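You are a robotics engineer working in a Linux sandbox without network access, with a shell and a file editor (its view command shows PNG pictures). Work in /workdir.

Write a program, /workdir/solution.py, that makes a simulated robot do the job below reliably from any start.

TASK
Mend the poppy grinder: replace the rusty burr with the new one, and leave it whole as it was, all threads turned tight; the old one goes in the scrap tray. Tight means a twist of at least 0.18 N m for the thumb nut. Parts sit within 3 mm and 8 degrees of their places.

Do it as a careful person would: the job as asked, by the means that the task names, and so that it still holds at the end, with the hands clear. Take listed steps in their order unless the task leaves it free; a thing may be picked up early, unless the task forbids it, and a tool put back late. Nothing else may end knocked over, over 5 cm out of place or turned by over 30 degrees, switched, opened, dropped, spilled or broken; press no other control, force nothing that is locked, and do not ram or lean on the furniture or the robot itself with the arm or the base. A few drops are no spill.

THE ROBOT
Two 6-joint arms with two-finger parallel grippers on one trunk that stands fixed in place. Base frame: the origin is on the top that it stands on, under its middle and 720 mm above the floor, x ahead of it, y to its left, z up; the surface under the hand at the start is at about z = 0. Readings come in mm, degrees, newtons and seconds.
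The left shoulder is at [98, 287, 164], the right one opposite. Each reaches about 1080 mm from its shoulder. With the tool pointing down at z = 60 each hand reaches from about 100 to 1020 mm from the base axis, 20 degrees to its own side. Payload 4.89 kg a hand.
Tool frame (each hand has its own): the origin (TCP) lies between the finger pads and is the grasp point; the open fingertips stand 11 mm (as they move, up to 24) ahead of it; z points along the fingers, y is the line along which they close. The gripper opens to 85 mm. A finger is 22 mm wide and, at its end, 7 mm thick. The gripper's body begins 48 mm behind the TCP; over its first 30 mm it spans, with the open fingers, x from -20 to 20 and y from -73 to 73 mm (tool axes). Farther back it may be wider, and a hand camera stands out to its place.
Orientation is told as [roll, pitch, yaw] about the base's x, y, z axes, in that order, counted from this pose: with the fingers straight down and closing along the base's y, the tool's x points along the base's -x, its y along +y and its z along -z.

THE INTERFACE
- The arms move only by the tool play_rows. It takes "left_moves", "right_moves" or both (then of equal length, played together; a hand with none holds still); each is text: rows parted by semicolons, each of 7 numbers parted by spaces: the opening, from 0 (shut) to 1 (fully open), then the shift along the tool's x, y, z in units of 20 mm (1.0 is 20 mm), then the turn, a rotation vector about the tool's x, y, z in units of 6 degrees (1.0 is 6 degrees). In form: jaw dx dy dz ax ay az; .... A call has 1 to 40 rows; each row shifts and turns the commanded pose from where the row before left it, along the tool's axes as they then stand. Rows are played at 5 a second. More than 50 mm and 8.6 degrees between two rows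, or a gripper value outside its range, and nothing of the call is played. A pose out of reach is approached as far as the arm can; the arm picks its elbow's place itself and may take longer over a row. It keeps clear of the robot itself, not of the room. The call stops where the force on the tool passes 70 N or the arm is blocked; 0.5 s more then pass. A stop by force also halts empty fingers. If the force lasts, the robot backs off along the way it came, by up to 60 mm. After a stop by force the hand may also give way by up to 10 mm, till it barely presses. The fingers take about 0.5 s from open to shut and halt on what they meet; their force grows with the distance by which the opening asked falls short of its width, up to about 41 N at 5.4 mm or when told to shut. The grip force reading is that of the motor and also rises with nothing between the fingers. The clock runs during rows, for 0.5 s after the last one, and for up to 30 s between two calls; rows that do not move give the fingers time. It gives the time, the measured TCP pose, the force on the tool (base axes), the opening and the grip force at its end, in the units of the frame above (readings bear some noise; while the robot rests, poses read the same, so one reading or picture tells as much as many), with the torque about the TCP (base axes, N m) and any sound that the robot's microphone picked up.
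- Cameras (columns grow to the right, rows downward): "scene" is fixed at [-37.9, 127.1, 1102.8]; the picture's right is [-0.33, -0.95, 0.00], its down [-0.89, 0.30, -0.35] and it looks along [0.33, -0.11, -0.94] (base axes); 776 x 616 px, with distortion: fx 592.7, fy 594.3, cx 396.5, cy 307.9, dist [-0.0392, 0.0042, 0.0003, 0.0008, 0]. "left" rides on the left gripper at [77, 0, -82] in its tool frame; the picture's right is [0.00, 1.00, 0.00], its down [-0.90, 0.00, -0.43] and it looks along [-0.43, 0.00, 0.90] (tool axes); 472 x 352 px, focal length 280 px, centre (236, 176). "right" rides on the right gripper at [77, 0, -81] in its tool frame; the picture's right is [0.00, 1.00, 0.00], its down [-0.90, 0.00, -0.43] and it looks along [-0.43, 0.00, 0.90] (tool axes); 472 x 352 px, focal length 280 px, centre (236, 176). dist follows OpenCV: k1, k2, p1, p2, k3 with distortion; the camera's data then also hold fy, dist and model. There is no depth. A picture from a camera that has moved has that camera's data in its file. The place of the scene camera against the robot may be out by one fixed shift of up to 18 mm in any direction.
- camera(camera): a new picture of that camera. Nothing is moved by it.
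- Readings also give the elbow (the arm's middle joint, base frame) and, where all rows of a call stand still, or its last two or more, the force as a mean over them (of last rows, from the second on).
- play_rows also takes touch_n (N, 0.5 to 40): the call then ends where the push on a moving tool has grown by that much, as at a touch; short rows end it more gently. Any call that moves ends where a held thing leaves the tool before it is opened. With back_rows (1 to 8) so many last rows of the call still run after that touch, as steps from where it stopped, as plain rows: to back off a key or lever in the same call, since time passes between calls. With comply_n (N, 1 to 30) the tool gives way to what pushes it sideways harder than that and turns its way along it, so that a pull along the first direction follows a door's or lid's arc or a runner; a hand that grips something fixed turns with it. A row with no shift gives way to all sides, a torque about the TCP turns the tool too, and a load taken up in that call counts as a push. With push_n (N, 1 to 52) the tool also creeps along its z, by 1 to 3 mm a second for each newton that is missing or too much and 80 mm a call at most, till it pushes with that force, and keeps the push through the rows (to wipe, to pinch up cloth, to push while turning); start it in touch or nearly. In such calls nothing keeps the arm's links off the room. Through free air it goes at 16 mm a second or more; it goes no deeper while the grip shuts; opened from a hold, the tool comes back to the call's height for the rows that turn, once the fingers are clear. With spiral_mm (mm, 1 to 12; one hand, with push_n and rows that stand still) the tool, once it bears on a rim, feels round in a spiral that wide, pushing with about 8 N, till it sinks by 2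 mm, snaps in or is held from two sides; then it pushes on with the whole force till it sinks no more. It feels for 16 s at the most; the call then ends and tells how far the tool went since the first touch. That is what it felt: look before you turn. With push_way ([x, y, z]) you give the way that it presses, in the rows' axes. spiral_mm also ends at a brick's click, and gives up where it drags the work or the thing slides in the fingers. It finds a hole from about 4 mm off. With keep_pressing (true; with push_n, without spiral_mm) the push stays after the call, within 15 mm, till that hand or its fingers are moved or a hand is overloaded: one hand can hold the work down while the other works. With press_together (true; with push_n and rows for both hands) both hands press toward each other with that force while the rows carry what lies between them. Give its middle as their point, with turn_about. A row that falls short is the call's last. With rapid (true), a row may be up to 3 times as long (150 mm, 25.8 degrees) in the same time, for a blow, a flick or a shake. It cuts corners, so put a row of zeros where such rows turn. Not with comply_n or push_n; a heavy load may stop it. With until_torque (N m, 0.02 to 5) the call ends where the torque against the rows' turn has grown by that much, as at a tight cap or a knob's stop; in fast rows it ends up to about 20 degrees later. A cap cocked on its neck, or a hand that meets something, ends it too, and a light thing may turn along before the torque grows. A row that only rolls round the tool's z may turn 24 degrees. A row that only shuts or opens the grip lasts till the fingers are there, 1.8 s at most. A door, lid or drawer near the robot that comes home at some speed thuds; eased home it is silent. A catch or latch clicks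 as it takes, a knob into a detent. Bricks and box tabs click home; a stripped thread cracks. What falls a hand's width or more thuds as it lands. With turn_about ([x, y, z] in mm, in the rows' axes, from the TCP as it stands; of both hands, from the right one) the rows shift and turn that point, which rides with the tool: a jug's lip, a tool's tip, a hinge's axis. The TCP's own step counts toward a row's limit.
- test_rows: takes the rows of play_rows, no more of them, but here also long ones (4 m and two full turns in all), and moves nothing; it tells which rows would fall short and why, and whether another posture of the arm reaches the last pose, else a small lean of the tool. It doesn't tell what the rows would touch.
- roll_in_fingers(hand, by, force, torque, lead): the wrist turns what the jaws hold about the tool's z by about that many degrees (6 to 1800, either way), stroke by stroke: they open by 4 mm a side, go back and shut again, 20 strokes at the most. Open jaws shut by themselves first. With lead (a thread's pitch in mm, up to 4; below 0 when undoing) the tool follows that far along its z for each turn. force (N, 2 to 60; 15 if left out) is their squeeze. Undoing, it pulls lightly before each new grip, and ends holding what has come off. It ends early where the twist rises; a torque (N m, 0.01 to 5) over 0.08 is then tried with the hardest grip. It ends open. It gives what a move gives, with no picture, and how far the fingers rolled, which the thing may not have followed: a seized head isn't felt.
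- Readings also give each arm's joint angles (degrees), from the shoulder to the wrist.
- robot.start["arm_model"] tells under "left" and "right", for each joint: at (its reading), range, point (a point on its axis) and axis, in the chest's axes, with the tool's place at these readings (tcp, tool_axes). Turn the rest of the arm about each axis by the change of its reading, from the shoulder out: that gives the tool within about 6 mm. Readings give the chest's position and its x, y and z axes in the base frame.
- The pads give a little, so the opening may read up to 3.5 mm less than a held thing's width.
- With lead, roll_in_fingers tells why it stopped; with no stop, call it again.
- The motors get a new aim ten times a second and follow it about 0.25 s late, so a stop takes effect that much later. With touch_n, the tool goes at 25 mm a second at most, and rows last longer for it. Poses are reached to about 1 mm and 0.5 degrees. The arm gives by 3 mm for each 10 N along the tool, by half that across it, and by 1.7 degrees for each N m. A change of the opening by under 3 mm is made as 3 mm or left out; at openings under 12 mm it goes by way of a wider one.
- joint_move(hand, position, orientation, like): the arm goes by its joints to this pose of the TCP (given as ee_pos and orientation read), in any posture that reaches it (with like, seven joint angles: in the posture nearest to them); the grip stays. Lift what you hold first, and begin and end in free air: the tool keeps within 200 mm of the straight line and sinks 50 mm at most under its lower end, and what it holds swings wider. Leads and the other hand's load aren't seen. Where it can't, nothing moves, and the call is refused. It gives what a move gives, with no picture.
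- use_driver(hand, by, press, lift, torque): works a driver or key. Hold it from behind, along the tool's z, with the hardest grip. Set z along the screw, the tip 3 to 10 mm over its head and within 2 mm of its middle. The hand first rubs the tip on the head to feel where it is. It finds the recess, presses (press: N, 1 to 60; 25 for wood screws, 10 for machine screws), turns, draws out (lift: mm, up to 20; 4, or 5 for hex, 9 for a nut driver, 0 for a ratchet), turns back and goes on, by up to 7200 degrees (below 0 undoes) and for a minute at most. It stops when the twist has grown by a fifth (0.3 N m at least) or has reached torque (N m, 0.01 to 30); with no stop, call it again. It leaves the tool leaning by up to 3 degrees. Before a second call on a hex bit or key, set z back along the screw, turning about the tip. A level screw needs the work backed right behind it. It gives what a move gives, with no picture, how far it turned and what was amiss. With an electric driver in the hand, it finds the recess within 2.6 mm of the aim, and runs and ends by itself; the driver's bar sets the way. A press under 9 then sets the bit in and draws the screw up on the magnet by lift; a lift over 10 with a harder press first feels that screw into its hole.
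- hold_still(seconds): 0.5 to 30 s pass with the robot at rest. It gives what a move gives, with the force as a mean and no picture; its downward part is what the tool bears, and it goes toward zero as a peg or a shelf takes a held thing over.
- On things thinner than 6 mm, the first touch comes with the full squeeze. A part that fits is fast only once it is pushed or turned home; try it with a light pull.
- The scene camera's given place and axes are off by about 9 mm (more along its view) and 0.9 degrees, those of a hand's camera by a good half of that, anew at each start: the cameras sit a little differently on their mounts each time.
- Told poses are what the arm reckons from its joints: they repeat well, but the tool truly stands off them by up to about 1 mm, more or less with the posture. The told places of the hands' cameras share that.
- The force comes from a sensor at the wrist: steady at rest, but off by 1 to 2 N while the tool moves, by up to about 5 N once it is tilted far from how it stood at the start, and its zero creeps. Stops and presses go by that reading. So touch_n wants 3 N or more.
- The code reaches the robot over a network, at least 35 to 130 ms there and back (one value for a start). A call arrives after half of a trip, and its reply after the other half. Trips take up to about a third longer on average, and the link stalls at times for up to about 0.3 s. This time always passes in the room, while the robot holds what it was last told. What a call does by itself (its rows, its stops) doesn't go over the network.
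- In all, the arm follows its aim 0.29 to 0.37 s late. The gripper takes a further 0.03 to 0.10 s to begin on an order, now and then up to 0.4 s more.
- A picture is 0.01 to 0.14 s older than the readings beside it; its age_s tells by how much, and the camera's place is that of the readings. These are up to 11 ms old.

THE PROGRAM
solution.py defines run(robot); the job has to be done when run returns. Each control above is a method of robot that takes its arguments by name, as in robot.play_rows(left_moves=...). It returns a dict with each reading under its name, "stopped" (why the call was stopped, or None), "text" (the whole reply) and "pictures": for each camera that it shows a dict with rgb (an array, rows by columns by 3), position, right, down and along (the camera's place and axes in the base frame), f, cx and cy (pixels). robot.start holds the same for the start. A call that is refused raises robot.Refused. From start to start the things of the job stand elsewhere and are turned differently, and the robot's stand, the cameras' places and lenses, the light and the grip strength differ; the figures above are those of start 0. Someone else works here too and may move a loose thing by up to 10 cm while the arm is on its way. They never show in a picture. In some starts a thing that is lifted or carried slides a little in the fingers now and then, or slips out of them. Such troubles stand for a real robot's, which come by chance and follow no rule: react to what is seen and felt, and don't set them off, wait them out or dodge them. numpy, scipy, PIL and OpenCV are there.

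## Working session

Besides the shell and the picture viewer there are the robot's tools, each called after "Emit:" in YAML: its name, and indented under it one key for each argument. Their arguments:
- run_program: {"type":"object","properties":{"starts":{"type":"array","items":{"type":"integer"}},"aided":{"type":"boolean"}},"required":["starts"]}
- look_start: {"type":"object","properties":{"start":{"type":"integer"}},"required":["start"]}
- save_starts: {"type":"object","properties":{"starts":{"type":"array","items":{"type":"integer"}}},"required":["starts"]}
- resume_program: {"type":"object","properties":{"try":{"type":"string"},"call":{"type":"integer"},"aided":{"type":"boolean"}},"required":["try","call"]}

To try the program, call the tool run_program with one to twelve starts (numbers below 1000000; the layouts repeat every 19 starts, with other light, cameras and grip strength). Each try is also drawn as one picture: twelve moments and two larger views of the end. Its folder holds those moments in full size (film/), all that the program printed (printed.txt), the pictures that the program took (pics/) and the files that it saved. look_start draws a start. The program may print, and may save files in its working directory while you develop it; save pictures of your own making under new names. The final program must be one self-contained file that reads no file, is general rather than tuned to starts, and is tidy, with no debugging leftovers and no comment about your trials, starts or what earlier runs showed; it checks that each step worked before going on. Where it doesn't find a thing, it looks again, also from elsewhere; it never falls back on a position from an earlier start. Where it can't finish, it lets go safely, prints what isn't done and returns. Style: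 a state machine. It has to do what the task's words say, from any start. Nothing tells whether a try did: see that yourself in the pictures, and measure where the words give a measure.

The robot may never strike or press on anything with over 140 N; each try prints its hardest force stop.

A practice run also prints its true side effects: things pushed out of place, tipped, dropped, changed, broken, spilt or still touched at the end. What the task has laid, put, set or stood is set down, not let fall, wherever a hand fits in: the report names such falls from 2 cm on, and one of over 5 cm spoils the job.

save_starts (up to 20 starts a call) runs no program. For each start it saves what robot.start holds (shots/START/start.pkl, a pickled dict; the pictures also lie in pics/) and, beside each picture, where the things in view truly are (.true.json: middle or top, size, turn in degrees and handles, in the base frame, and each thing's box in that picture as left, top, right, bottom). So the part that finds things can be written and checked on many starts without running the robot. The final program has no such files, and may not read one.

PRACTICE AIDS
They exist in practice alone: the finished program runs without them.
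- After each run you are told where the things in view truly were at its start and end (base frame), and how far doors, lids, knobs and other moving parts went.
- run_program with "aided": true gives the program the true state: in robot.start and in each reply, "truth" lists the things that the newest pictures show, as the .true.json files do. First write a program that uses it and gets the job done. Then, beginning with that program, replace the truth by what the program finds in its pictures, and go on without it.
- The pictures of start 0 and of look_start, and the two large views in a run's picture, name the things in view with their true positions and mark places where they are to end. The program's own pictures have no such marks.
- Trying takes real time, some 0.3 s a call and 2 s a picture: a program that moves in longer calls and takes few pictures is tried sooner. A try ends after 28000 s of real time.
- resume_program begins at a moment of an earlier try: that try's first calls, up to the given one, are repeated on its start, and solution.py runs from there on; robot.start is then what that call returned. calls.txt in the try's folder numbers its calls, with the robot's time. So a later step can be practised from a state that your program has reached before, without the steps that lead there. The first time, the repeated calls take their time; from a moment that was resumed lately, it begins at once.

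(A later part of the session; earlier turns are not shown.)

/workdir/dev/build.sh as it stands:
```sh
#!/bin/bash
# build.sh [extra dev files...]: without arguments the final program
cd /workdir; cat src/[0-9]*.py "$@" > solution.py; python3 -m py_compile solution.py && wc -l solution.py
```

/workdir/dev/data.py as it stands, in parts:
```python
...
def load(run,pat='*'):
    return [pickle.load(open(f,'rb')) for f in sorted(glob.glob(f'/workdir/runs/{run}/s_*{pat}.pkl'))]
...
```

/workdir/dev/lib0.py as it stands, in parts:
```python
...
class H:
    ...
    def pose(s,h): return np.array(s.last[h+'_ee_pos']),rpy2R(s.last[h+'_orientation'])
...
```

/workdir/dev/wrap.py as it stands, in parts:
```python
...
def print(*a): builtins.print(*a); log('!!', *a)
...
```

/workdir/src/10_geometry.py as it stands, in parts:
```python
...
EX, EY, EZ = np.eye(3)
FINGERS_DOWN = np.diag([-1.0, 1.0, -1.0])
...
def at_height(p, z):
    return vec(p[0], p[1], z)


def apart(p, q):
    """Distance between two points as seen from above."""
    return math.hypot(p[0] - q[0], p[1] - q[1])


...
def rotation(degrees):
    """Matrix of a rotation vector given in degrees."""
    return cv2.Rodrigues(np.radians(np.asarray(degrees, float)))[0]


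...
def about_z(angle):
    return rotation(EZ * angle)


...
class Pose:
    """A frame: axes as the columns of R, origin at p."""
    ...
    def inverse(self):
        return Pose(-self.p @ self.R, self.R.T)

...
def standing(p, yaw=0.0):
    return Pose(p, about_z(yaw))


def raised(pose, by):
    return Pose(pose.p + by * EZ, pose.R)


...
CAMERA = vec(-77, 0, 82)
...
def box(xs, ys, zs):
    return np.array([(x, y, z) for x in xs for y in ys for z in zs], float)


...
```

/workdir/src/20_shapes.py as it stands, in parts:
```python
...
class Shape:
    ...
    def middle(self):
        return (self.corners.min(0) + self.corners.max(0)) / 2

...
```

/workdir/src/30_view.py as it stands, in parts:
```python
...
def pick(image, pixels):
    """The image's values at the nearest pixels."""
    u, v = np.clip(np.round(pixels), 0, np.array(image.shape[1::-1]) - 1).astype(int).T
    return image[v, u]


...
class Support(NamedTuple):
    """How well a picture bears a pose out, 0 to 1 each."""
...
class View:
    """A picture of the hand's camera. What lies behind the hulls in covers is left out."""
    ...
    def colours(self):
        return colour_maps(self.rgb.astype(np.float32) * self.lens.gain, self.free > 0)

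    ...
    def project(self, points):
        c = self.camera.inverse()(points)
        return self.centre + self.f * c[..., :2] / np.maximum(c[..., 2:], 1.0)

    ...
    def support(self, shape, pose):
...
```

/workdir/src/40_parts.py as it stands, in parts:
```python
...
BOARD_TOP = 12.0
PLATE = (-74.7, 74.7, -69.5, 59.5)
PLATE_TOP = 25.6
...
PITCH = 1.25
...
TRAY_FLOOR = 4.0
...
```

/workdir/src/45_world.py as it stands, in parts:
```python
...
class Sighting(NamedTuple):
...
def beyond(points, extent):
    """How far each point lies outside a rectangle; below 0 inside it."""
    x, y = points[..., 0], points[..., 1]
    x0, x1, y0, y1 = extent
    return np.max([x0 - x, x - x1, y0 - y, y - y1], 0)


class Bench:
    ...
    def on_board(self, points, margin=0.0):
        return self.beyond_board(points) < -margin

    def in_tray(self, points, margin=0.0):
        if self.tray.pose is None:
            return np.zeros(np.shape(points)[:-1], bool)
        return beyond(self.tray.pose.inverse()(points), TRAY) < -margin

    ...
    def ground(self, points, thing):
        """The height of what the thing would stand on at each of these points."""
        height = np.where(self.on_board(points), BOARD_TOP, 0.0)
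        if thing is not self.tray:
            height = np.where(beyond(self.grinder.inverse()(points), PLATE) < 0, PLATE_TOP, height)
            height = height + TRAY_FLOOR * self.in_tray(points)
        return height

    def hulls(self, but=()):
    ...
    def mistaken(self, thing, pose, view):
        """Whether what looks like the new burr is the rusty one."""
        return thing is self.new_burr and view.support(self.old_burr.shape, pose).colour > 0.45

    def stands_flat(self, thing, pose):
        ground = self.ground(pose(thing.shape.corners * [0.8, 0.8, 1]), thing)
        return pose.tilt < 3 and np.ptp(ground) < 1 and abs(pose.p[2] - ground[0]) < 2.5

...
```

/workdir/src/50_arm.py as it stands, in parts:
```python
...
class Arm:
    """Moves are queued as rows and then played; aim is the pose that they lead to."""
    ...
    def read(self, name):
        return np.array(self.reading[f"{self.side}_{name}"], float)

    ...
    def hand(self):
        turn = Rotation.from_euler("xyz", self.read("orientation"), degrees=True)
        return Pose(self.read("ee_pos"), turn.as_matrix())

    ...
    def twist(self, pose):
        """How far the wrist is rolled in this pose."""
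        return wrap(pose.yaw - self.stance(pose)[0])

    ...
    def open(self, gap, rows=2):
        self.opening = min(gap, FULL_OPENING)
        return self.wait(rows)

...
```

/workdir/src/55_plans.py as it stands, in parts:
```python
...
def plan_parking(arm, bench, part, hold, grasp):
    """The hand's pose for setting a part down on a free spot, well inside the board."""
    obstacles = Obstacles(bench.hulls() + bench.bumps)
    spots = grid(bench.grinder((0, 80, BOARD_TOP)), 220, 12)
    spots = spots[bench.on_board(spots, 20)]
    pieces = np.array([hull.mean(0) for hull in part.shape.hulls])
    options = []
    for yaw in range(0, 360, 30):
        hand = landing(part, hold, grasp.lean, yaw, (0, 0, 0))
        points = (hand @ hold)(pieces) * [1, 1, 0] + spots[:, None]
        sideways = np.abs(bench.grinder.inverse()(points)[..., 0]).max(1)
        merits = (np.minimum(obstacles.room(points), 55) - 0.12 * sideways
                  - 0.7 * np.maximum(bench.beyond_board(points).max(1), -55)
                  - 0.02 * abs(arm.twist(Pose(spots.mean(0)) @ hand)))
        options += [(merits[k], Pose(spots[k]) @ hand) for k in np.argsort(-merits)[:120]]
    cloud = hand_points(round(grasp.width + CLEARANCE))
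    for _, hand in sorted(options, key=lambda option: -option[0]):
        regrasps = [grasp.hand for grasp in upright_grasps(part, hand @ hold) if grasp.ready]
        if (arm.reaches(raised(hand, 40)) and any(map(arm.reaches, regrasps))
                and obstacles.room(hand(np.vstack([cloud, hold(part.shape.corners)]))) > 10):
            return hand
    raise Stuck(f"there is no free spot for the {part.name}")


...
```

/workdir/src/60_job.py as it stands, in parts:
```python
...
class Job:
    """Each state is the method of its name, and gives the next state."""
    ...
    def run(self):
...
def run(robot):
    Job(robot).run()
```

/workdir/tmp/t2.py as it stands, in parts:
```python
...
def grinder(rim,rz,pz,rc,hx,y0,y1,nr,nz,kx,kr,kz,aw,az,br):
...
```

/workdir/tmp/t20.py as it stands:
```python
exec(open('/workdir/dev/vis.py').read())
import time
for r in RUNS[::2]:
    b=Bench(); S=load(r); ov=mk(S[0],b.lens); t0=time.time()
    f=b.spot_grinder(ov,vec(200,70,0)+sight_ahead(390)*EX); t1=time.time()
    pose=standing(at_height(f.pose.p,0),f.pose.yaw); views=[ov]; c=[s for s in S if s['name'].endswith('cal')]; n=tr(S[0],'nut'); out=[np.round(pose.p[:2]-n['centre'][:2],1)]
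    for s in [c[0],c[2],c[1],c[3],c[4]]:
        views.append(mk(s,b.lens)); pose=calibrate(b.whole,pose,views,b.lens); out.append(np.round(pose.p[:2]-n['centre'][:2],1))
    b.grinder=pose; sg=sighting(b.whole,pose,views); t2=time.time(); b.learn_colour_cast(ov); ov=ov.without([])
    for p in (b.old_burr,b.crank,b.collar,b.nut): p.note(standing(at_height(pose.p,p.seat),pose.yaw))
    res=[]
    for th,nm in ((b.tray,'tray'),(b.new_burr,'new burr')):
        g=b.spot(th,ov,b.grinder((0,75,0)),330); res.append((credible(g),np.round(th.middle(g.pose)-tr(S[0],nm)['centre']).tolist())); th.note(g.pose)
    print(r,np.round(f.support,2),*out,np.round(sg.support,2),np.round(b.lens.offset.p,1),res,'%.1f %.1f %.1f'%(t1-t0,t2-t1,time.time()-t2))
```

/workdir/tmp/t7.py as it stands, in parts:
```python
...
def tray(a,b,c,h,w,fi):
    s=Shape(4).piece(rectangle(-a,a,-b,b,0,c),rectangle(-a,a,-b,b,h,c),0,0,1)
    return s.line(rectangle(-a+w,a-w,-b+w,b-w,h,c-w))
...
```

```bash
cd /workdir && sed -i "s/-tr(S\[0\],nm)\['centre'\]/-first(r,nm)['centre']/; s/RUNS\[::2\]/RUNS/; s/,\*out,/,out[0],out[-1],/; s/(credible(g),/(bool(credible(g)),round(g.support.edges,2),round(g.score,2),/" tmp/t20.py && python3 tmp/t20.py | sed 's/np.float64//g'; python3 - <<'E'
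import json,glob
for k in (11,14,16,17):
    t=json.load(open((glob.glob(f'/workdir/shots/{k}/pics/*scene*.true.json')+glob.glob(f'/workdir/shots/{k}/*scene*.true.json'))[0]))
    T=t if isinstance(t,list) else t.get('things',t)
    print(k,[x for x in T if 'tray' in x['name']])
E
```

```text
008_start0 [0.87 0.92 1.  ] [-0.   6.8] [-0.5  0.3] [0.87 0.89 1.  ] [ -4.6   2.2 -11.5] [(True, (0.81), (0.88), [-0.0, -1.0, -0.0]), (True, (0.6), (0.61), [1.0, -0.0, -0.0])] 1.2 0.4 3.0
008_start1 [0.85 0.93 1.  ] [-5.2  7.5] [-0.2  1.3] [0.85 0.95 1.  ] [-3.8  4.2 -3.7] [(True, (0.76), (0.85), [-13.0, -9.0, 0.0]), (False, (0.3), (0.53), [25.0, 7.0, -10.0])] 1.3 0.4 2.9
008_start14 [0.7  0.77 1.  ] [-3.3 -9.5] [-0.1  0.1] [0.85 0.84 1.  ] [ 2.  -3.7 10.4] [(True, (0.8), (0.88), [5.0, 2.0, -10.0]), (False, (0.22), (0.48), [17.0, 19.0, -11.0])] 1.1 0.4 2.9
008_start5 [0.84 0.99 1.  ] [-2.4  1.1] [ 0.1 -0.1] [0.85 0.94 1.  ] [ 0.9  3.5 -1.8] [(True, (0.74), (0.84), [-11.0, -10.0, -0.0]), (False, (0.22), (0.48), [5.0, 31.0, -9.0])] 1.2 0.4 3.1
009_start10 [0.84 0.99 1.  ] [-0.6  5. ] [-0.   0.2] [0.86 0.85 1.  ] [-4.8  3.2 -4.6] [(True, (0.53), (0.7), [-8.0, -14.0, -0.0]), (False, (0.23), (0.49), [35.0, 57.0, -22.0])] 1.2 0.4 3.3
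009_start11 [0.81 0.97 1.  ] [-9.3  2.3] [-0.1 -0.3] [0.81 0.86 1.  ] [-1.9  0.3 12. ] [(True, (0.75), (0.85), [-3.0, -1.0, 0.0]), (False, (0.37), (0.59), [-11.0, 4.0, -5.0])] 1.3 0.4 3.1
009_start12 [0.88 0.85 1.  ] [ 1.6 -3.4] [-0.4  0.6] [0.86 0.83 1.  ] [ 5.5 -1.8 -3.7] [(True, (0.79), (0.87), [-2.0, 0.0, 0.0]), (True, (0.58), (0.69), [-0.0, 1.0, -1.0])] 1.1 0.4 3.3
009_start13 [0.68 0.92 1.  ] [-5.6  3.5] [-0.7  1. ] [0.82 0.96 1.  ] [-0.1 -1.5  8.6] [(True, (0.79), (0.88), [1.0, -2.0, 0.0]), (False, (0.19), (0.46), [21.0, 55.0, -21.0])] 1.2 0.4 3.3
009_start15 [0.89 1.   1.  ] [1.8 0.8] [-0.5  0.5] [0.86 0.97 1.  ] [-0.9 -2.8  0.7] [(True, (0.8), (0.88), [-1.0, -1.0, -0.0]), (False, (0.21), (0.47), [23.0, -8.0, -12.0])] 1.3 0.4 3.0
009_start2 [0.86 1.   1.  ] [-4.  -2.8] [0.7 0.2] [0.86 0.98 1.  ] [-2.2  1.8 -4.9] [(True, (0.79), (0.87), [-1.0, -1.0, 0.0]), (True, (0.47), (0.65), [-4.0, 4.0, -6.0])] 1.2 0.4 3.1
009_start3 [0.86 0.98 1.  ] [ 2.2 -0.4] [ 0.6 -0. ] [0.85 0.96 1.  ] [ 0.8  2.9 -5.9] [(True, (0.79), (0.88), [0.0, -3.0, 0.0]), (False, (0.23), (0.49), [14.0, 25.0, -10.0])] 1.2 0.4 2.9
009_start4 [0.86 0.82 1.  ] [ 3.1 -0.2] [0.2 0.1] [0.85 0.81 1.  ] [-2.5  0.1 -6.6] [(True, (0.78), (0.87), [-2.0, 1.0, -0.0]), (True, (0.57), (0.65), [-2.0, 0.0, -1.0])] 1.1 0.4 3.4
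009_start6 [0.69 0.9  1.  ] [ 3.6 -7.2] [-0.3  0. ] [0.83 0.95 1.  ] [ 3.3  0.  -0.2] [(True, (0.79), (0.86), [-1.0, -2.0, -0.0]), (False, (0.3), (0.53), [26.0, 18.0, -8.0])] 1.4 0.4 3.0
009_start7 [0.81 0.98 1.  ] [-1.6  5.4] [-0.2  1. ] [0.79 0.97 1.  ] [-3.1  0.4 -4.4] [(True, (0.78), (0.87), [-3.0, -0.0, 0.0]), (False, (0.3), (0.55), [-12.0, -3.0, -5.0])] 1.3 0.4 3.1
009_start8 [0.86 0.86 1.  ] [3.2 1.3] [0.5 0.4] [0.84 0.84 1.  ] [ 1.1 -0.5 -4.1] [(True, (0.79), (0.88), [-1.0, -2.0, 0.0]), (False, (0.39), (0.59), [-4.0, 3.0, -6.0])] 1.3 0.4 3.3
009_start9 [0.88 0.95 1.  ] [-6.9  3.5] [-0.3  0.1] [0.85 0.92 1.  ] [-2.   2.5 10.2] [(True, (0.77), (0.86), [-2.0, 0.0, 0.0]), (False, (0.17), (0.37), [151.0, -12.0, -23.0])] 1.2 0.4 2.6
11 [{'name': 'scrap tray', 'top': [403.0, 316.0, 16.0], 'size': [90.0, 74.0], 'yaw': -113.0}, {'name': 'scrap tray', 'centre': [403.0, 316.0, 23.0], 'size': [100.0, 85.0, 22.0], 'yaw': -113.0, 'tilt': 0, 'foot_top_z': [12.0, 34.0], 'box': [207, 244, 278, 306]}]
14 [{'name': 'scrap tray', 'centre': [276.0, 249.0, 23.0], 'size': [100.0, 85.0, 22.0], 'yaw': -14.0, 'tilt': 0, 'foot_top_z': [12.0, 34.0], 'box': [303, 412, 311, 432]}]
16 [{'name': 'scrap tray', 'top': [347.0, 234.0, 16.0], 'size': [90.0, 74.0], 'yaw': -149.0}, {'name': 'scrap tray', 'centre': [347.0, 234.0, 23.0], 'size': [100.0, 85.0, 22.0], 'yaw': -149.0, 'tilt': 0, 'foot_top_z': [12.0, 34.0], 'box': [330, 235, 395, 266]}]
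17 [{'name': 'scrap tray', 'top': [404.0, 265.0, 16.0], 'size': [90.0, 74.0], 'yaw': 114.0}, {'name': 'scrap tray', 'centre': [404.0, 265.0, 23.0], 'size': [100.0, 85.0, 22.0], 'yaw': 114.0, 'tilt': 0, 'foot_top_z': [12.0, 34.0], 'box': [310, 410, 376, 464]}]
```

```bash
cd /workdir && python3 - <<'E'
def sub(f,a,b):
    s=open(f).read(); assert s.count(a)==1,(f,a,s.count(a)); open(f,'w').write(s.replace(a,b))
f='/workdir/src/45_world.py'
sub(f,'''        return thing is self.new_burr and view.support(self.old_burr.shape, pose).colour > 0.45
''','''        pixels = view.project(pose(box((-5, 5), (-5, 5), (10, 20, 30))))
        return thing is self.new_burr and pick(view.colours["red"], pixels).mean() > 0.5
''')
sub(f,'''        height = np.where(self.on_board(points), BOARD_TOP, 0.0)
        if thing is not self.tray:
            height = np.where(beyond(self.grinder.inverse()(points), PLATE) < 0, PLATE_TOP, height)
            height = height + TRAY_FLOOR * self.in_tray(points)
        return height
''','''        if thing is self.tray:
            return np.where(self.on_board(points, -15), BOARD_TOP, 0.0)
        height = np.where(self.on_board(points), BOARD_TOP, 0.0)
        height = np.where(beyond(self.grinder.inverse()(points), PLATE) < 0, PLATE_TOP, height)
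        if self.tray.pose is not None:
            height = np.where(self.in_tray(points), self.tray.pose.p[2] + TRAY_FLOOR, height)
        return height
''')
sub(f,'''        if self.tray.pose is None:
            return np.zeros(np.shape(points)[:-1], bool)
''','')
sub(f,'''        ground = self.ground(pose(thing.shape.corners * [0.8, 0.8, 1]), thing)
''','''        footing = 0.0 if thing is self.tray else 0.8
        ground = self.ground(pose(thing.shape.corners * [footing, footing, 0]), thing)
''')
E
python3 tmp/t20.py | sed 's/np.float64//g' | sed 's/\].*\[(/ /' ; cat tmp/t11.py
```

```text
008_start0 [0.87 0.92 1.   True, (0.81), (0.88), [-0.0, -1.0, -0.0]), (True, (0.6), (0.61), [1.0, -0.0, -0.0])] 1.2 0.4 2.9
008_start1 [0.85 0.93 1.   True, (0.76), (0.85), [-13.0, -9.0, 0.0]), (True, (0.71), (0.82), [-2.0, 1.0, -0.0])] 1.2 0.4 1.2
008_start14 [0.7  0.77 1.   True, (0.79), (0.87), [1.0, -2.0, -0.0]), (True, (0.71), (0.82), [1.0, -0.0, -0.0])] 1.1 0.4 1.1
008_start5 [0.84 0.99 1.   True, (0.74), (0.84), [-11.0, -10.0, -0.0]), (True, (0.66), (0.8), [1.0, -0.0, -0.0])] 1.2 0.4 1.2
009_start10 [0.84 0.99 1.   True, (0.53), (0.7), [-8.0, -14.0, -0.0]), (True, (0.6), (0.76), [-0.0, 0.0, -0.0])] 1.2 0.4 1.5
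009_start11 [0.81 0.97 1.   True, (0.75), (0.85), [-3.0, -1.0, 0.0]), (True, (0.66), (0.79), [-1.0, -1.0, -0.0])] 1.4 0.4 1.5
009_start12 [0.88 0.85 1.   True, (0.79), (0.87), [-2.0, 0.0, 0.0]), (True, (0.58), (0.69), [-0.0, 1.0, -1.0])] 1.2 0.4 3.1
009_start13 [0.68 0.92 1.   True, (0.79), (0.88), [1.0, -2.0, 0.0]), (True, (0.7), (0.82), [2.0, 1.0, -0.0])] 1.2 0.4 1.6
009_start15 [0.89 1.   1.   True, (0.8), (0.88), [-1.0, -1.0, -0.0]), (True, (0.66), (0.8), [-1.0, 0.0, -0.0])] 1.2 0.4 1.1
009_start2 [0.86 1.   1.   True, (0.79), (0.87), [-1.0, -1.0, 0.0]), (True, (0.72), (0.83), [0.0, 0.0, -0.0])] 1.2 0.4 1.3
009_start3 [0.86 0.98 1.   True, (0.79), (0.88), [0.0, -3.0, 0.0]), (True, (0.68), (0.81), [1.0, 0.0, -0.0])] 1.0 0.4 1.0
009_start4 [0.86 0.82 1.   True, (0.78), (0.87), [-2.0, 1.0, -0.0]), (True, (0.57), (0.65), [-2.0, 0.0, -1.0])] 1.2 0.4 3.4
009_start6 [0.69 0.9  1.   True, (0.79), (0.86), [-1.0, -2.0, -0.0]), (True, (0.7), (0.82), [0.0, -0.0, -0.0])] 1.3 0.4 1.1
009_start7 [0.81 0.98 1.   True, (0.78), (0.87), [-3.0, -0.0, 0.0]), (True, (0.57), (0.74), [-1.0, -0.0, -0.0])] 1.1 0.4 2.8
009_start8 [0.86 0.86 1.   True, (0.79), (0.88), [-1.0, -2.0, 0.0]), (True, (0.69), (0.82), [1.0, -0.0, -0.0])] 1.1 0.4 1.4
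009_start9 [0.88 0.95 1.   True, (0.77), (0.86), [-2.0, 0.0, 0.0]), (True, (0.68), (0.81), [-1.0, 0.0, -0.0])] 1.2 0.4 1.0
exec(open('/workdir/dev/vis.py').read())
import time,collections
S=collections.defaultdict(list)
for r in RUNS:
    b=bench_of(r)
    for s in load(r):
        know(b,s); n=s['name'][3:]
        want={'ov0':['new burr','scrap tray'],'put_nut':['thumb nut'],'see_nut':['thumb nut'],'put_collar':['thrust collar'],'see_collar':['thrust collar'],'put_crank':['poppy grinder crank'],'see_crank':['poppy grinder crank'],'new':['new burr'],'new_t':['new burr'],'put_burr':['rusty burr'],'tray':['scrap tray']}.get(n,[])
        for w in want:
            t=tr(s,w)
            if not t: continue
            th=getattr(b,NAMES[w]); v=mk(s,b.lens); t0=time.time()
            f=b.spot(th,v,*((b.grinder([0,75,0]),380) if n=='ov0' else (np.array(t['centre'])+[8,-6,0],45)))
            dt=time.time()-t0; P=true_pose(t)
            if f is None: print(r,s['name'],w,'NONE'); continue
            d=apart(f.pose.p,P.p) if t['tilt']<3 else apart(f.pose([0,0,24.5]),t['centre']); dy=wrap(f.pose.yaw-P.yaw,th.period) if th.period and t['tilt']<3 else 0
            S[w+' '+n+(' T' if t['tilt']>3 else '')].append([d,abs(dy),abs(f.pose.tilt-t['tilt']),f.score,*f.support,dt])
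            if d>3 or abs(dy)>5 or not credible(f) or abs(f.pose.tilt-t['tilt'])>4: print(r,s['name'],w,np.round(S[w+' '+n+(' T' if t['tilt']>3 else '')][-1],2),f.pose.p.round(1))
for k,x in sorted(S.items()):
    x=np.array(x); print('%-30s n%3d d %.1f/%.1f yaw %.1f/%.1f tilt %.1f score %.2f/%.2f e %.2f/%.2f c %.2f/%.2f view %.2f t %.1f/%.1f'%(k,len(x),np.median(x[:,0]),x[:,0].max(),np.median(x[:,1]),x[:,1].max(),x[:,2].max(),np.median(x[:,3]),x[:,3].min(),np.median(x[:,4]),x[:,4].min(),np.median(x[:,5]),x[:,5].min(),x[:,6].min(),np.median(x[:,7]),x[:,7].max()))
```

```bash
cd /workdir && cat > dev/mock.py <<'E'
"""Kinematic stand-in for the robot and the vision, to shake out the logic offline."""
import sys,glob,pickle,time
for f in sorted(glob.glob('/workdir/src/[0-9]*.py')): exec(compile(open(f).read(),f,'exec'))
class Mock:
    class Refused(Exception): pass
    def __init__(s,k,post,g,tray,new,tilt=0):
        s.start=pickle.load(open(f'/workdir/shots/{k}/start.pkl','rb')); s.r=dict(s.start); s.t=0; s.calls=0; s.shots=0
        s.hand={h:Arm(s,h).hand for h in('left','right')}; s.gap=85.; s.G=standing((*post,0),g); s.held=None
        s.P={'rusty burr':s.G@Pose((0,0,39)),'crank':s.G@Pose((0,0,77)),'collar':s.G@Pose((0,0,89)),'thumb nut':s.G@Pose((0,0,102)),
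             'scrap tray':s.G@Pose((*tray,12)),'new burr':s.G@Pose((*new,12 if not tilt else 3),rotation(EY*-tilt)@about_z(17))}
        s.thread=102.; s.b=Bench(); s.b.grinder=s.G; s.T={t.name:t for t in s.b.things}; s.torque=0; s.maxtw=0; s.hook=None
    def camera(s,camera):
        s.shots+=1; h=s.hand['right']; return {'pictures':{'right':dict(rgb=np.zeros((36,48,3),np.uint8),f=28.,cx=24,cy=18,position=h(CAMERA),right=h.R[:,1]*-1,down=h.R@[-.9,0,-.43],along=h.R@[.43,0,-.9])}}
    def hold_still(s,seconds): s.t+=seconds; return s.read(None)
    def read(s,stop):
        r=dict(s.r,stopped=stop,t=s.t)
        for h,p in s.hand.items():
            lag=0
            if h=='right' and s.held=='thumb nut' and s.thread: lag=(p@s.hold).p[2]-s.thread
            r[h+'_ee_pos']=p.p-lag*EZ; r[h+'_orientation']=Rotation.from_matrix(p.R).as_euler('xyz',degrees=True)
        r['right_finger_gap']=s.gap; r['right_wrist_torque']=[0,0,s.torque]; return r
    def play_rows(s,touch_n=0,until_torque=0,push_n=0,spiral_mm=0,**k):
        (key,text),=k.items(); h=key[:-6]; rows=[np.array(r.split(),float) for r in text.split(';')]; assert 1<=len(rows)<=40; s.calls+=1; s.t+=.5
        for r in rows:
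            d=r[1:4]*20; w=r[4:]*6; s.t+=.2
            assert np.linalg.norm(d)<=50 and (np.linalg.norm(w)<=8.6 or (np.abs(w[:2]).max()<1e-4 and np.linalg.norm(d)<1e-3 and abs(w[2])<=24)),r
            old=s.hand[h]; s.hand[h]=H=old@Pose(FINGERS_DOWN@d,rotation(FINGERS_DOWN@w))
            if h=='left': continue
            a=Arm(s,h); s.maxtw=max(s.maxtw,abs(a.twist(H)))
            if r[0]>0:
                if s.held and not (s.held=='thumb nut' and s.thread):
                    P=s.P[s.held]
                    if P.tilt<10: s.P[s.held]=standing(P.p,P.yaw)
                s.gap=r[0]*85; s.held=None; s.torque=0
            elif not s.held and s.gap>0:
                s.gap=0
                for n,P in sorted(s.P.items(),key=lambda e:-e[1].p[2]):
                    T=s.T[n]
                    if n=='scrap tray': continue
                    if np.linalg.norm(P((0,0,T.grip))-H.p)<5 and H.tilt<4: s.held,s.gap=n,T.width
                    elif np.linalg.norm(P(T.handle)-H((0,0,-15)))<7: s.held,s.gap=n,T.girth
                    if s.held: s.hold=H.inverse()@P; break
            if s.held=='thumb nut' and s.thread:
                s.thread-=PITCH*w[2]/360; s.P[s.held]=Pose(at_height(s.G.p,s.thread)); s.torque=max(0,102-s.thread)*1.2
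                if s.thread>109.4 and w[2]<0: s.thread=None; s.hold=H.inverse()@s.P[s.held]
                if until_torque and s.torque>until_torque: return s.read('torque')
            elif s.held:
                T=s.T[s.held]; P=s.P[s.held]=H@s.hold; on=apart(P.p,s.G.p)<2
                s.b.tray.pose=s.P['scrap tray']
                under=(T.seat+(7.4 if T.name=='thumb nut' else 0))-P.p[2] if on else s.b.ground(T.middle(P),T)-P(T.shape.corners)[:,2].min()
                if touch_n and under>0 and H.p[2]<old.p[2]: s.hand[h]=raised(H,under); s.P[s.held]=raised(P,under); return s.read('touch')
                if on and T.name=='thumb nut' and under>.5 and w[2]>0: s.thread=109.4
                if s.hook and s.hook(s): s.held=None; s.gap=0; return s.read('the held thing left the tool')
        return s.read(None)
def install(m):
    S=lambda p:Sighting(p,Support(1,1,1),1)
    Bench.spot_grinder=lambda b,v,mid:S(m.G); Bench.learn_colour_cast=lambda b,v:None
    Bench.spot=lambda b,t,v,mid,r:S(m.P[t.name]) if apart(t.middle(m.P[t.name]),mid)<r else None
    Bench.refine=lambda b,t,p,v:S(m.P[t.name]); Bench.spot_in_hand=lambda b,t,v,e:S(m.P[t.name])
    Bench.spot_on_post=lambda b,t,v,y:S(m.P[t.name]) if apart(m.P[t.name].p,m.G.p)<3 else None
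    View.support=lambda v,s,p:Support(1,1,1); globals()['calibrate']=lambda s,p,v,l:p
def go(m,verbose=False):
    install(m); j=Job(m); t0=time.time()
    if verbose:
        for st in State:
            if st.name in('END','CHOOSE'): continue
            def wrapit(f,n):
                def g(): r=f(); print('%.0f'%m.t,n,j.part and j.part.name,m.hand['right'].p.round(),round(m.hand['right'].yaw),round(m.hand['right'].tilt), (j.part and m.G.inverse()(m.P[j.part.name].p).round())); return r
                return g
            setattr(j,st.name.lower(),wrapit(getattr(j,st.name.lower()),st.name))
    j.run(); print('  t %.0f calls %d shots %d twist %.0f cpu %.1f'%(m.t,m.calls,m.shots,m.maxtw,time.time()-t0),{n:m.G.inverse()(P.p).round().tolist() for n,P in m.P.items() if n!='scrap tray'},round(m.P['crank'].yaw-m.G.yaw))
if __name__=='__main__':
    go(Mock(0,(240,40),-94,(-125,158),(-238,71),22),True)
    go(Mock(10,(293,156),-90,(-155,170),(-171,63)))
    go(Mock(14,(159,36),-93,(-219,106),(-146,-35)))
    go(Mock(17,(264,61),-96,(-218,118),(131,-43)))
E
python3 dev/mock.py
```

```text
6 MAKE_ROOM None [471. -58. 374.] 0 0 None
21 SURVEY None [240.  40. 160.] 86 0 None
82 UNSCREW thumb nut [240.  40. 151.] -149 0 [ -0.  -0. 127.]
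91 PUT_ASIDE thumb nut [376.  30. 106.] 60 0 [  0. 136.  12.]
98 TAKE_OFF collar [240.  40. 152.] 86 0 [  0.  -0. 126.]
106 PUT_ASIDE collar [400. -42. 103.] 60 0 [ 70. 165.  12.]
115 TAKE_OFF crank [240.  40. 151.] 86 0 [  0.  -0. 126.]
123 PUT_ASIDE crank [ 328. -102.  142.] 0 0 [132. 138.  12.]
131 TAKE_OFF rusty burr [240.  40. 189.] 56 0 [  0.   0. 126.]
139 SCRAP rusty burr [406. 154. 137.] 60 0 [-125.  158.   16.]
150 FETCH new burr [329. 290.  70.] 86 10 [-238.   71.   18.]
160 PUT_ASIDE new burr [208. -90. 114.] 60 0 [132. -23.  12.]
169 FETCH new burr [208. -90.  90.] -13 0 [132. -23.  27.]
182 MOUNT new burr [240.  40. 160.] 86 0 [ 0. -0. 39.]
192 FETCH crank [ 369. -102.   52.] 0 0 [132. 138.  27.]
203 MOUNT crank [240.  40. 160.] 86 0 [-0.  0. 77.]
213 FETCH collar [400. -42.  53.] 0 0 [ 70. 165.  27.]
223 MOUNT collar [240.  40. 160.] 86 0 [ 0.  0. 89.]
233 FETCH thumb nut [376.  30.  52.] -38 0 [  0. 136.  27.]
240 MOUNT thumb nut [240.  40. 134.] -150 0 [ -0.   0. 109.]
249 START_THREAD thumb nut [240.  40. 136.] -102 0 [  0.   0. 108.]
292 SCREW_DOWN thumb nut [240.  40. 127.] -82 0 [  0.   0. 102.]
The thumb nut is tightened to 0.32 N m.
310 TIGHTEN thumb nut [240.  40. 163.] 143 0 [  0.   0. 102.]
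Done: the new burr is in, the nut is tight and the rusty burr is in the scrap tray.
318 INSPECT thumb nut [315.  35. 281.] 46 0 [  0.   0. 102.]
  t 318 calls 145 shots 48 twist 158 cpu 2.1 {'rusty burr': [-125.0, 158.0, 16.0], 'crank': [-0.0, 0.0, 77.0], 'collar': [0.0, 0.0, 89.0], 'thumb nut': [0.0, 0.0, 102.0], 'new burr': [0.0, -0.0, 39.0]} 3
The thumb nut is tightened to 0.32 N m.
Done: the new burr is in, the nut is tight and the rusty burr is in the scrap tray.
  t 297 calls 133 shots 43 twist 158 cpu 1.8 {'rusty burr': [-155.0, 170.0, 16.0], 'crank': [0.0, -0.0, 77.0], 'collar': [-0.0, -0.0, 89.0], 'thumb nut': [0.0, 0.0, 102.0], 'new burr': [-0.0, -0.0, 39.0]} 3
The thumb nut is tightened to 0.32 N m.
Done: the new burr is in, the nut is tight and the rusty burr is in the scrap tray.
  t 300 calls 133 shots 43 twist 158 cpu 1.8 {'rusty burr': [-211.0, 105.0, 16.0], 'crank': [-0.0, 0.0, 77.0], 'collar': [0.0, 0.0, 89.0], 'thumb nut': [0.0, 0.0, 102.0], 'new burr': [-0.0, 0.0, 39.0]} 3
The thumb nut is tightened to 0.32 N m.
Done: the new burr is in, the nut is tight and the rusty burr is in the scrap tray.
  t 302 calls 133 shots 43 twist 158 cpu 2.0 {'rusty burr': [-210.0, 116.0, 16.0], 'crank': [-0.0, -0.0, 77.0], 'collar': [-0.0, 0.0, 89.0], 'thumb nut': [0.0, 0.0, 102.0], 'new burr': [0.0, 0.0, 39.0]} 3
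```

```bash
cd /workdir && sed -i 's/np.minimum(obstacles.room(points), 55) - 0.12 \* sideways/np.minimum(obstacles.room(points), 44) - 0.2 * sideways/; s/max(1), -55)/max(1), -45)/' src/55_plans.py && python3 dev/mock.py | grep -E "PUT_ASIDE|FETCH" ; dev/build.sh dev/wrap.py
```

```text
91 PUT_ASIDE thumb nut [376.  30. 106.] 60 0 [  0. 136.  12.]
106 PUT_ASIDE collar [424.  -6. 103.] 90 0 [ 33. 187.  12.]
123 PUT_ASIDE crank [376. -66. 142.] 0 0 [ 93. 183.  12.]
150 FETCH new burr [329. 290.  70.] 86 10 [-238.   71.   18.]
159 PUT_ASIDE new burr [424.  54. 114.] 60 0 [-27. 182.  12.]
168 FETCH new burr [424.  54.  90.] -13 0 [-27. 182.  27.]
191 FETCH crank [417. -66.  52.] 0 0 [ 93. 183.  27.]
212 FETCH collar [424.  -6.  53.] 0 0 [ 33. 187.  27.]
232 FETCH thumb nut [376.  30.  52.] -38 0 [  0. 136.  27.]
1844 solution.py
```

Emit:
run_program:
  starts: [0,1,4,6,10,13,14,16,17,18]
  aided: true

```text
start 0: the program ran to its end; ended at 467 s after 250 calls; force stops 0; side effects: none; picture: runs/010_start0/film.png
truly, at the start (base frame, mm): new burr middle [327.0, 272.0, 31.0], turned -41.0 degrees; poppy grinder crank middle [237.0, -1.0, 96.0], turned -94.0 degrees; thumb nut middle [240.0, 40.0, 110.0], turned -94.0 degrees; rusty burr middle [240.0, 40.0, 64.0], turned -94.0 degrees; scrap tray top [406.0, 154.0, 16.0], turned 101.0 degrees; scrap tray middle [406.0, 154.0, 23.0], turned 101.0 degrees; poppy grinder board middle [314.0, 35.0, 6.0], turned -94.0 degrees; poppy grinder middle [235.0, 41.0, 62.0], turned -94.0 degrees
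truly, at the end (base frame, mm): new burr middle [240.0, 40.0, 63.0], turned -31.0 degrees; poppy grinder crank middle [236.0, -1.0, 96.0], turned -95.0 degrees; thumb nut middle [240.0, 40.0, 110.0], turned -82.0 degrees; rusty burr middle [407.0, 155.0, 41.0], turned -90.0 degrees; scrap tray top [407.0, 154.0, 16.0], turned 101.0 degrees; poppy grinder middle [235.0, 41.0, 62.0], turned -94.0 degrees; poppy grinder board middle [314.0, 36.0, 6.0], turned -94.0 degrees; scrap tray middle [407.0, 154.0, 23.0], turned 101.0 degrees
FETCH: the fingers missed the crank
The thumb nut is tightened to 0.31 N m.
Done: the new burr is in, the nut is tight and the rusty burr is in the scrap tray.
cpu 14

start 1: the program ran to its end; ended at 424 s after 230 calls; force stops 0; side effects: none; picture: runs/010_start1/film.png
truly, at the start (base frame, mm): new burr middle [259.0, -15.0, 37.0], turned -25.0 degrees; poppy grinder crank middle [303.0, 54.0, 96.0], turned -97.0 degrees; thumb nut middle [308.0, 96.0, 110.0], turned -97.0 degrees; rusty burr middle [308.0, 96.0, 64.0], turned -97.0 degrees; scrap tray top [495.0, 230.0, 16.0], turned -97.0 degrees; scrap tray middle [495.0, 230.0, 23.0], turned -97.0 degrees; poppy grinder board middle [382.0, 87.0, 6.0], turned -97.0 degrees; poppy grinder leaflet middle [500.0, -451.0, 133.0], turned -103.0 degrees; poppy grinder middle [303.0, 96.0, 62.0], turned -97.0 degrees
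truly, at the end (base frame, mm): new burr middle [308.0, 97.0, 63.0], turned -34.0 degrees; poppy grinder crank middle [302.0, 56.0, 96.0], turned -99.0 degrees; thumb nut middle [308.0, 97.0, 110.0], turned -139.0 degrees; rusty burr middle [494.0, 230.0, 41.0], turned -90.0 degrees; scrap tray top [495.0, 231.0, 16.0], turned -97.0 degrees; poppy grinder middle [303.0, 97.0, 62.0], turned -97.0 degrees; poppy grinder board middle [382.0, 88.0, 6.0], turned -97.0 degrees; scrap tray middle [495.0, 231.0, 23.0], turned -97.0 degrees
The thumb nut is tightened to 0.36 N m.
Done: the new burr is in, the nut is tight and the rusty burr is in the scrap tray.
cpu 10

start 4: the program ran to its end; ended at 550 s after 333 calls; force stops 0; side effects: none; picture: runs/010_start4/film.png
truly, at the start (base frame, mm): new burr middle [276.0, 310.0, 31.0], turned -130.0 degrees; poppy grinder crank middle [240.0, 30.0, 96.0], turned -92.0 degrees; thrust collar middle [242.0, 72.0, 95.0], turned -92.0 degrees; thumb nut middle [242.0, 72.0, 110.0], turned -92.0 degrees; rusty burr middle [242.0, 72.0, 64.0], turned -92.0 degrees; scrap tray top [418.0, 220.0, 16.0], turned -92.0 degrees; poppy grinder board middle [317.0, 69.0, 6.0], turned -92.0 degrees; scrap tray middle [418.0, 220.0, 23.0], turned -92.0 degrees; poppy grinder middle [237.0, 72.0, 62.0], turned -92.0 degrees
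truly, at the end (base frame, mm): new burr middle [242.0, 72.0, 63.0], turned -30.0 degrees; poppy grinder crank middle [238.0, 30.0, 96.0], turned -96.0 degrees; thrust collar middle [242.0, 72.0, 95.0], turned -89.0 degrees; thumb nut middle [242.0, 72.0, 110.0], turned -93.0 degrees; rusty burr middle [418.0, 220.0, 41.0], turned -110.0 degrees; scrap tray top [418.0, 221.0, 16.0], turned -92.0 degrees; poppy grinder middle [237.0, 72.0, 62.0], turned -93.0 degrees; poppy grinder board middle [317.0, 70.0, 6.0], turned -92.0 degrees; scrap tray middle [418.0, 221.0, 23.0], turned -92.0 degrees
TAKE_OFF: stopped in row 8 (right hand): the held thing left the tool; the commanded pose is now the measured one
MOUNT: stopped in row 4 (right hand): the held thing left the tool; the commanded pose is now the measured one
MOUNT: stopped in row 6 (right hand): the held thing left the tool; the commanded pose is now the measured one
The thumb nut is tightened to 0.35 N m.
Done: the new burr is in, the nut is tight and the rusty burr is in the scrap tray.
cpu 14

start 6: the program ran to its end; ended at 654 s after 411 calls; force stops 0; side effects: none; picture: runs/010_start6/film.png
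truly, at the start (base frame, mm): new burr middle [219.0, 282.0, 37.0], turned -51.0 degrees; poppy grinder crank middle [166.0, 60.0, 96.0], turned -85.0 degrees; thrust collar middle [163.0, 101.0, 95.0], turned -85.0 degrees; thumb nut middle [163.0, 101.0, 110.0], turned -85.0 degrees; rusty burr middle [163.0, 101.0, 64.0], turned -85.0 degrees; scrap tray top [320.0, 269.0, 16.0], turned -85.0 degrees; poppy grinder board middle [238.0, 107.0, 6.0], turned -85.0 degrees; poppy grinder middle [158.0, 101.0, 62.0], turned -85.0 degrees; scrap tray middle [320.0, 269.0, 23.0], turned -85.0 degrees
truly, at the end (base frame, mm): new burr middle [187.0, 108.0, 63.0], turned -71.0 degrees; poppy grinder crank middle [197.0, 68.0, 96.0], turned -76.0 degrees; thrust collar middle [187.0, 109.0, 95.0], turned -69.0 degrees; thumb nut middle [187.0, 108.0, 110.0], turned -81.0 degrees; rusty burr middle [319.0, 268.0, 41.0], turned -110.0 degrees; scrap tray top [320.0, 269.0, 16.0], turned -86.0 degrees; scrap tray middle [320.0, 269.0, 23.0], turned -86.0 degrees; poppy grinder board middle [238.0, 107.0, 6.0], turned -86.0 degrees; poppy grinder middle [182.0, 107.0, 62.0], turned -75.0 degrees
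The thumb nut is tightened to 0.27 N m.
INSPECT: the work doesn't pass
UNSCREW: stopped in row 16 (right hand): the held thing left the tool; the commanded pose is now the measured one
TAKE_OFF: the fingers met something on their way to the collar
TAKE_OFF: the fingers met something on their way to the crank
FETCH: the arm fell short of its aim
RECOVER: the arm fell short of its aim
RECOVER: the arm fell short of its aim
RECOVER: the arm fell short of its aim
RECOVER: the arm fell short of its aim
RECOVER: the arm fell short of its aim
RECOVER: the arm fell short of its aim
RECOVER: the arm fell short of its aim
RECOVER: the arm fell short of its aim
RECOVER: the arm fell short of its aim
RECOVER: the arm fell short of its aim
RECOVER: the arm fell short of its aim
Not done: the crank is not in its place; the collar is not in its place; the thumb nut is not in its place; the thumb nut is not tightened.
cpu 28

start 10: the program ran to its end; ended at 426 s after 222 calls; force stops 0; side effects: none; picture: runs/010_start10/film.png
truly, at the start (base frame, mm): new burr middle [356.0, 327.0, 37.0], turned 142.0 degrees; poppy grinder crank middle [293.0, 114.0, 96.0], turned -90.0 degrees; thrust collar middle [293.0, 156.0, 95.0], turned -90.0 degrees; thumb nut middle [293.0, 156.0, 110.0], turned -90.0 degrees; rusty burr middle [293.0, 156.0, 64.0], turned -90.0 degrees; scrap tray top [463.0, 311.0, 16.0], turned -90.0 degrees; poppy grinder middle [288.0, 156.0, 62.0], turned -90.0 degrees; poppy grinder board middle [368.0, 156.0, 6.0], turned -90.0 degrees; scrap tray middle [463.0, 311.0, 23.0], turned -90.0 degrees
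truly, at the end (base frame, mm): new burr middle [293.0, 156.0, 63.0], turned 152.0 degrees; poppy grinder crank middle [292.0, 115.0, 96.0], turned -91.0 degrees; thumb nut middle [293.0, 156.0, 110.0], turned -79.0 degrees; rusty burr middle [456.0, 306.0, 41.0], turned -90.0 degrees; scrap tray top [463.0, 311.0, 16.0], turned -90.0 degrees; poppy grinder middle [288.0, 156.0, 62.0], turned -90.0 degrees; poppy grinder board middle [368.0, 156.0, 6.0], turned -90.0 degrees; scrap tray middle [463.0, 311.0, 23.0], turned -90.0 degrees
The thumb nut is tightened to 0.32 N m.
Done: the new burr is in, the nut is tight and the rusty burr is in the scrap tray.
cpu 12

start 13: the program ran to its end; ended at 800 s after 434 calls; force stops 0; side effects: none; picture: runs/010_start13/film.png
truly, at the start (base frame, mm): new burr middle [226.0, 310.0, 37.0], turned -10.0 degrees; poppy grinder crank middle [212.0, 54.0, 96.0], turned -87.0 degrees; thrust collar middle [210.0, 96.0, 95.0], turned -87.0 degrees; thumb nut middle [210.0, 96.0, 110.0], turned -87.0 degrees; rusty burr middle [210.0, 96.0, 64.0], turned -87.0 degrees; scrap tray top [372.0, 259.0, 16.0], turned -87.0 degrees; poppy grinder board middle [285.0, 100.0, 6.0], turned -87.0 degrees; poppy grinder middle [205.0, 96.0, 62.0], turned -87.0 degrees; scrap tray middle [372.0, 259.0, 23.0], turned -87.0 degrees
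truly, at the end (base frame, mm): new burr middle [208.0, 96.0, 63.0], turned -132.0 degrees; poppy grinder crank middle [218.0, 56.0, 96.0], turned -77.0 degrees; thrust collar middle [208.0, 96.0, 95.0], turned -147.0 degrees; thumb nut middle [208.0, 96.0, 110.0], turned 112.0 degrees; rusty burr middle [373.0, 250.0, 41.0], turned -90.0 degrees; scrap tray top [372.0, 259.0, 16.0], turned -87.0 degrees; scrap tray middle [372.0, 259.0, 23.0], turned -87.0 degrees; poppy grinder board middle [284.0, 100.0, 6.0], turned -87.0 degrees; poppy grinder middle [205.0, 100.0, 62.0], turned -144.0 degrees
The thumb nut is tightened to 0.31 N m.
INSPECT: the work doesn't pass
The thumb nut is tightened to 0.30 N m.
INSPECT: the work doesn't pass
RECOVER: the arm fell short of its aim
RECOVER: the arm fell short of its aim
RECOVER: the arm fell short of its aim
RECOVER: the arm fell short of its aim
RECOVER: the arm fell short of its aim
RECOVER: the arm fell short of its aim
RECOVER: the arm fell short of its aim
RECOVER: the arm fell short of its aim
RECOVER: the arm fell short of its aim
RECOVER: the arm fell short of its aim
RECOVER: the arm fell short of its aim
RECOVER: the arm fell short of its aim
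RECOVER: the arm fell short of its aim
RECOVER: the arm fell short of its aim
Not done: the crank is not in its place.
cpu 15

start 14: the program ran to its end; ended at 422 s after 233 calls; force stops 0; side effects: none; picture: runs/010_start14/film.png
truly, at the start (base frame, mm): new burr middle [132.0, 184.0, 37.0], turned -67.0 degrees; poppy grinder crank middle [157.0, -6.0, 96.0], turned -93.0 degrees; thrust collar middle [159.0, 36.0, 95.0], turned -93.0 degrees; thumb nut middle [159.0, 36.0, 110.0], turned -93.0 degrees; rusty burr middle [159.0, 36.0, 64.0], turned -93.0 degrees; poppy grinder board middle [234.0, 32.0, 6.0], turned -93.0 degrees; scrap tray middle [276.0, 249.0, 23.0], turned -14.0 degrees; poppy grinder middle [154.0, 36.0, 62.0], turned -93.0 degrees
truly, at the end (base frame, mm): new burr middle [159.0, 36.0, 63.0], turned -91.0 degrees; poppy grinder crank middle [155.0, -6.0, 96.0], turned -96.0 degrees; thrust collar middle [159.0, 36.0, 95.0], turned -41.0 degrees; thumb nut middle [159.0, 36.0, 110.0], turned -94.0 degrees; rusty burr middle [275.0, 242.0, 41.0], turned -90.0 degrees; scrap tray top [277.0, 249.0, 16.0], turned -14.0 degrees; poppy grinder middle [154.0, 36.0, 62.0], turned -93.0 degrees; poppy grinder board middle [234.0, 32.0, 6.0], turned -93.0 degrees; scrap tray middle [277.0, 249.0, 23.0], turned -14.0 degrees
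The thumb nut is tightened to 0.41 N m.
Done: the new burr is in, the nut is tight and the rusty burr is in the scrap tray.
cpu 10

start 16: the program ran to its end; ended at 431 s after 225 calls; force stops 0; side effects: none; picture: runs/010_start16/film.png
truly, at the start (base frame, mm): new burr middle [217.0, 196.0, 37.0], turned -77.0 degrees; poppy grinder crank middle [223.0, -6.0, 96.0], turned -96.0 degrees; thrust collar middle [227.0, 36.0, 95.0], turned -96.0 degrees; thumb nut middle [227.0, 36.0, 110.0], turned -96.0 degrees; rusty burr middle [227.0, 36.0, 64.0], turned -96.0 degrees; scrap tray top [347.0, 234.0, 16.0], turned -149.0 degrees; poppy grinder board middle [302.0, 27.0, 6.0], turned -96.0 degrees; scrap tray middle [347.0, 234.0, 23.0], turned -149.0 degrees; poppy grinder middle [222.0, 36.0, 62.0], turned -96.0 degrees
truly, at the end (base frame, mm): new burr middle [227.0, 36.0, 63.0], turned -94.0 degrees; poppy grinder crank middle [221.0, -6.0, 96.0], turned -99.0 degrees; thrust collar middle [228.0, 35.0, 95.0], turned -45.0 degrees; thumb nut middle [227.0, 35.0, 110.0], turned -135.0 degrees; rusty burr middle [346.0, 225.0, 41.0], turned -90.0 degrees; scrap tray top [347.0, 234.0, 16.0], turned -149.0 degrees; poppy grinder middle [222.0, 36.0, 62.0], turned -97.0 degrees; poppy grinder board middle [302.0, 27.0, 6.0], turned -96.0 degrees; scrap tray middle [347.0, 234.0, 23.0], turned -149.0 degrees
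The thumb nut is tightened to 0.39 N m.
Done: the new burr is in, the nut is tight and the rusty burr is in the scrap tray.
cpu 10

start 17: the program ran to its end; ended at 446 s after 241 calls; force stops 0; side effects: none; picture: runs/010_start17/film.png
truly, at the start (base frame, mm): new burr middle [208.0, -65.0, 37.0], turned -105.0 degrees; poppy grinder crank middle [260.0, 20.0, 96.0], turned -96.0 degrees; thrust collar middle [264.0, 62.0, 95.0], turned -96.0 degrees; thumb nut middle [264.0, 61.0, 110.0], turned -96.0 degrees; rusty burr middle [264.0, 61.0, 64.0], turned -96.0 degrees; scrap tray top [404.0, 265.0, 16.0], turned 114.0 degrees; scrap tray middle [404.0, 265.0, 23.0], turned 114.0 degrees; poppy grinder board middle [339.0, 53.0, 6.0], turned -96.0 degrees; poppy grinder middle [259.0, 62.0, 62.0], turned -96.0 degrees
truly, at the end (base frame, mm): rusty burr middle [401.0, 259.0, 41.0], turned -90.0 degrees; scrap tray top [404.0, 265.0, 16.0], turned 114.0 degrees; scrap tray middle [404.0, 265.0, 23.0], turned 114.0 degrees; poppy grinder middle [259.0, 62.0, 62.0], turned -96.0 degrees; poppy grinder board middle [339.0, 54.0, 6.0], turned -96.0 degrees
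PUT_ASIDE: stopped in row 13 (right hand): the held thing left the tool; the commanded pose is now the measured one
MOUNT: stopped in row 15 (right hand): the held thing left the tool; the commanded pose is now the measured one
The thumb nut is tightened to 0.34 N m.
INSPECT: the arm fell short of its aim
RECOVER: the arm fell short of its aim
RECOVER: the arm fell short of its aim
RECOVER: the arm fell short of its aim
RECOVER: the arm fell short of its aim
RECOVER: the arm fell short of its aim
RECOVER: the arm fell short of its aim
RECOVER: the arm fell short of its aim
RECOVER: the arm fell short of its aim
RECOVER: the arm fell short of its aim
RECOVER: the arm fell short of its aim
RECOVER: the arm fell short of its aim
RECOVER: the arm fell short of its aim
RECOVER: the arm fell short of its aim
Not done: the last check.
cpu 12

start 18: the program ran to its end; ended at 491 s after 284 calls; force stops 0; side effects: none; picture: runs/010_start18/film.png
truly, at the start (base frame, mm): new burr middle [241.0, 217.0, 37.0], turned -170.0 degrees; poppy grinder crank middle [200.0, -11.0, 96.0], turned -85.0 degrees; thrust collar middle [197.0, 30.0, 95.0], turned -85.0 degrees; thumb nut middle [197.0, 30.0, 110.0], turned -85.0 degrees; rusty burr middle [197.0, 30.0, 64.0], turned -85.0 degrees; scrap tray top [327.0, 160.0, 16.0], turned -86.0 degrees; poppy grinder board middle [272.0, 36.0, 6.0], turned -85.0 degrees; scrap tray middle [327.0, 160.0, 23.0], turned -86.0 degrees; poppy grinder middle [192.0, 30.0, 62.0], turned -85.0 degrees
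truly, at the end (base frame, mm): new burr middle [197.0, 31.0, 63.0], turned -144.0 degrees; poppy grinder crank middle [197.0, -11.0, 96.0], turned -89.0 degrees; thrust collar middle [197.0, 31.0, 95.0], turned -82.0 degrees; thumb nut middle [197.0, 31.0, 110.0], turned -105.0 degrees; rusty burr middle [329.0, 159.0, 41.0], turned -90.0 degrees; scrap tray top [327.0, 160.0, 16.0], turned -86.0 degrees; poppy grinder middle [192.0, 31.0, 62.0], turned -86.0 degrees; poppy grinder board middle [272.0, 37.0, 6.0], turned -86.0 degrees; scrap tray middle [327.0, 160.0, 23.0], turned -86.0 degrees
FETCH: the fingers missed the crank
The thumb nut is tightened to 0.27 N m.
Done: the new burr is in, the nut is tight and the rusty burr is in the scrap tray.
cpu 11
```

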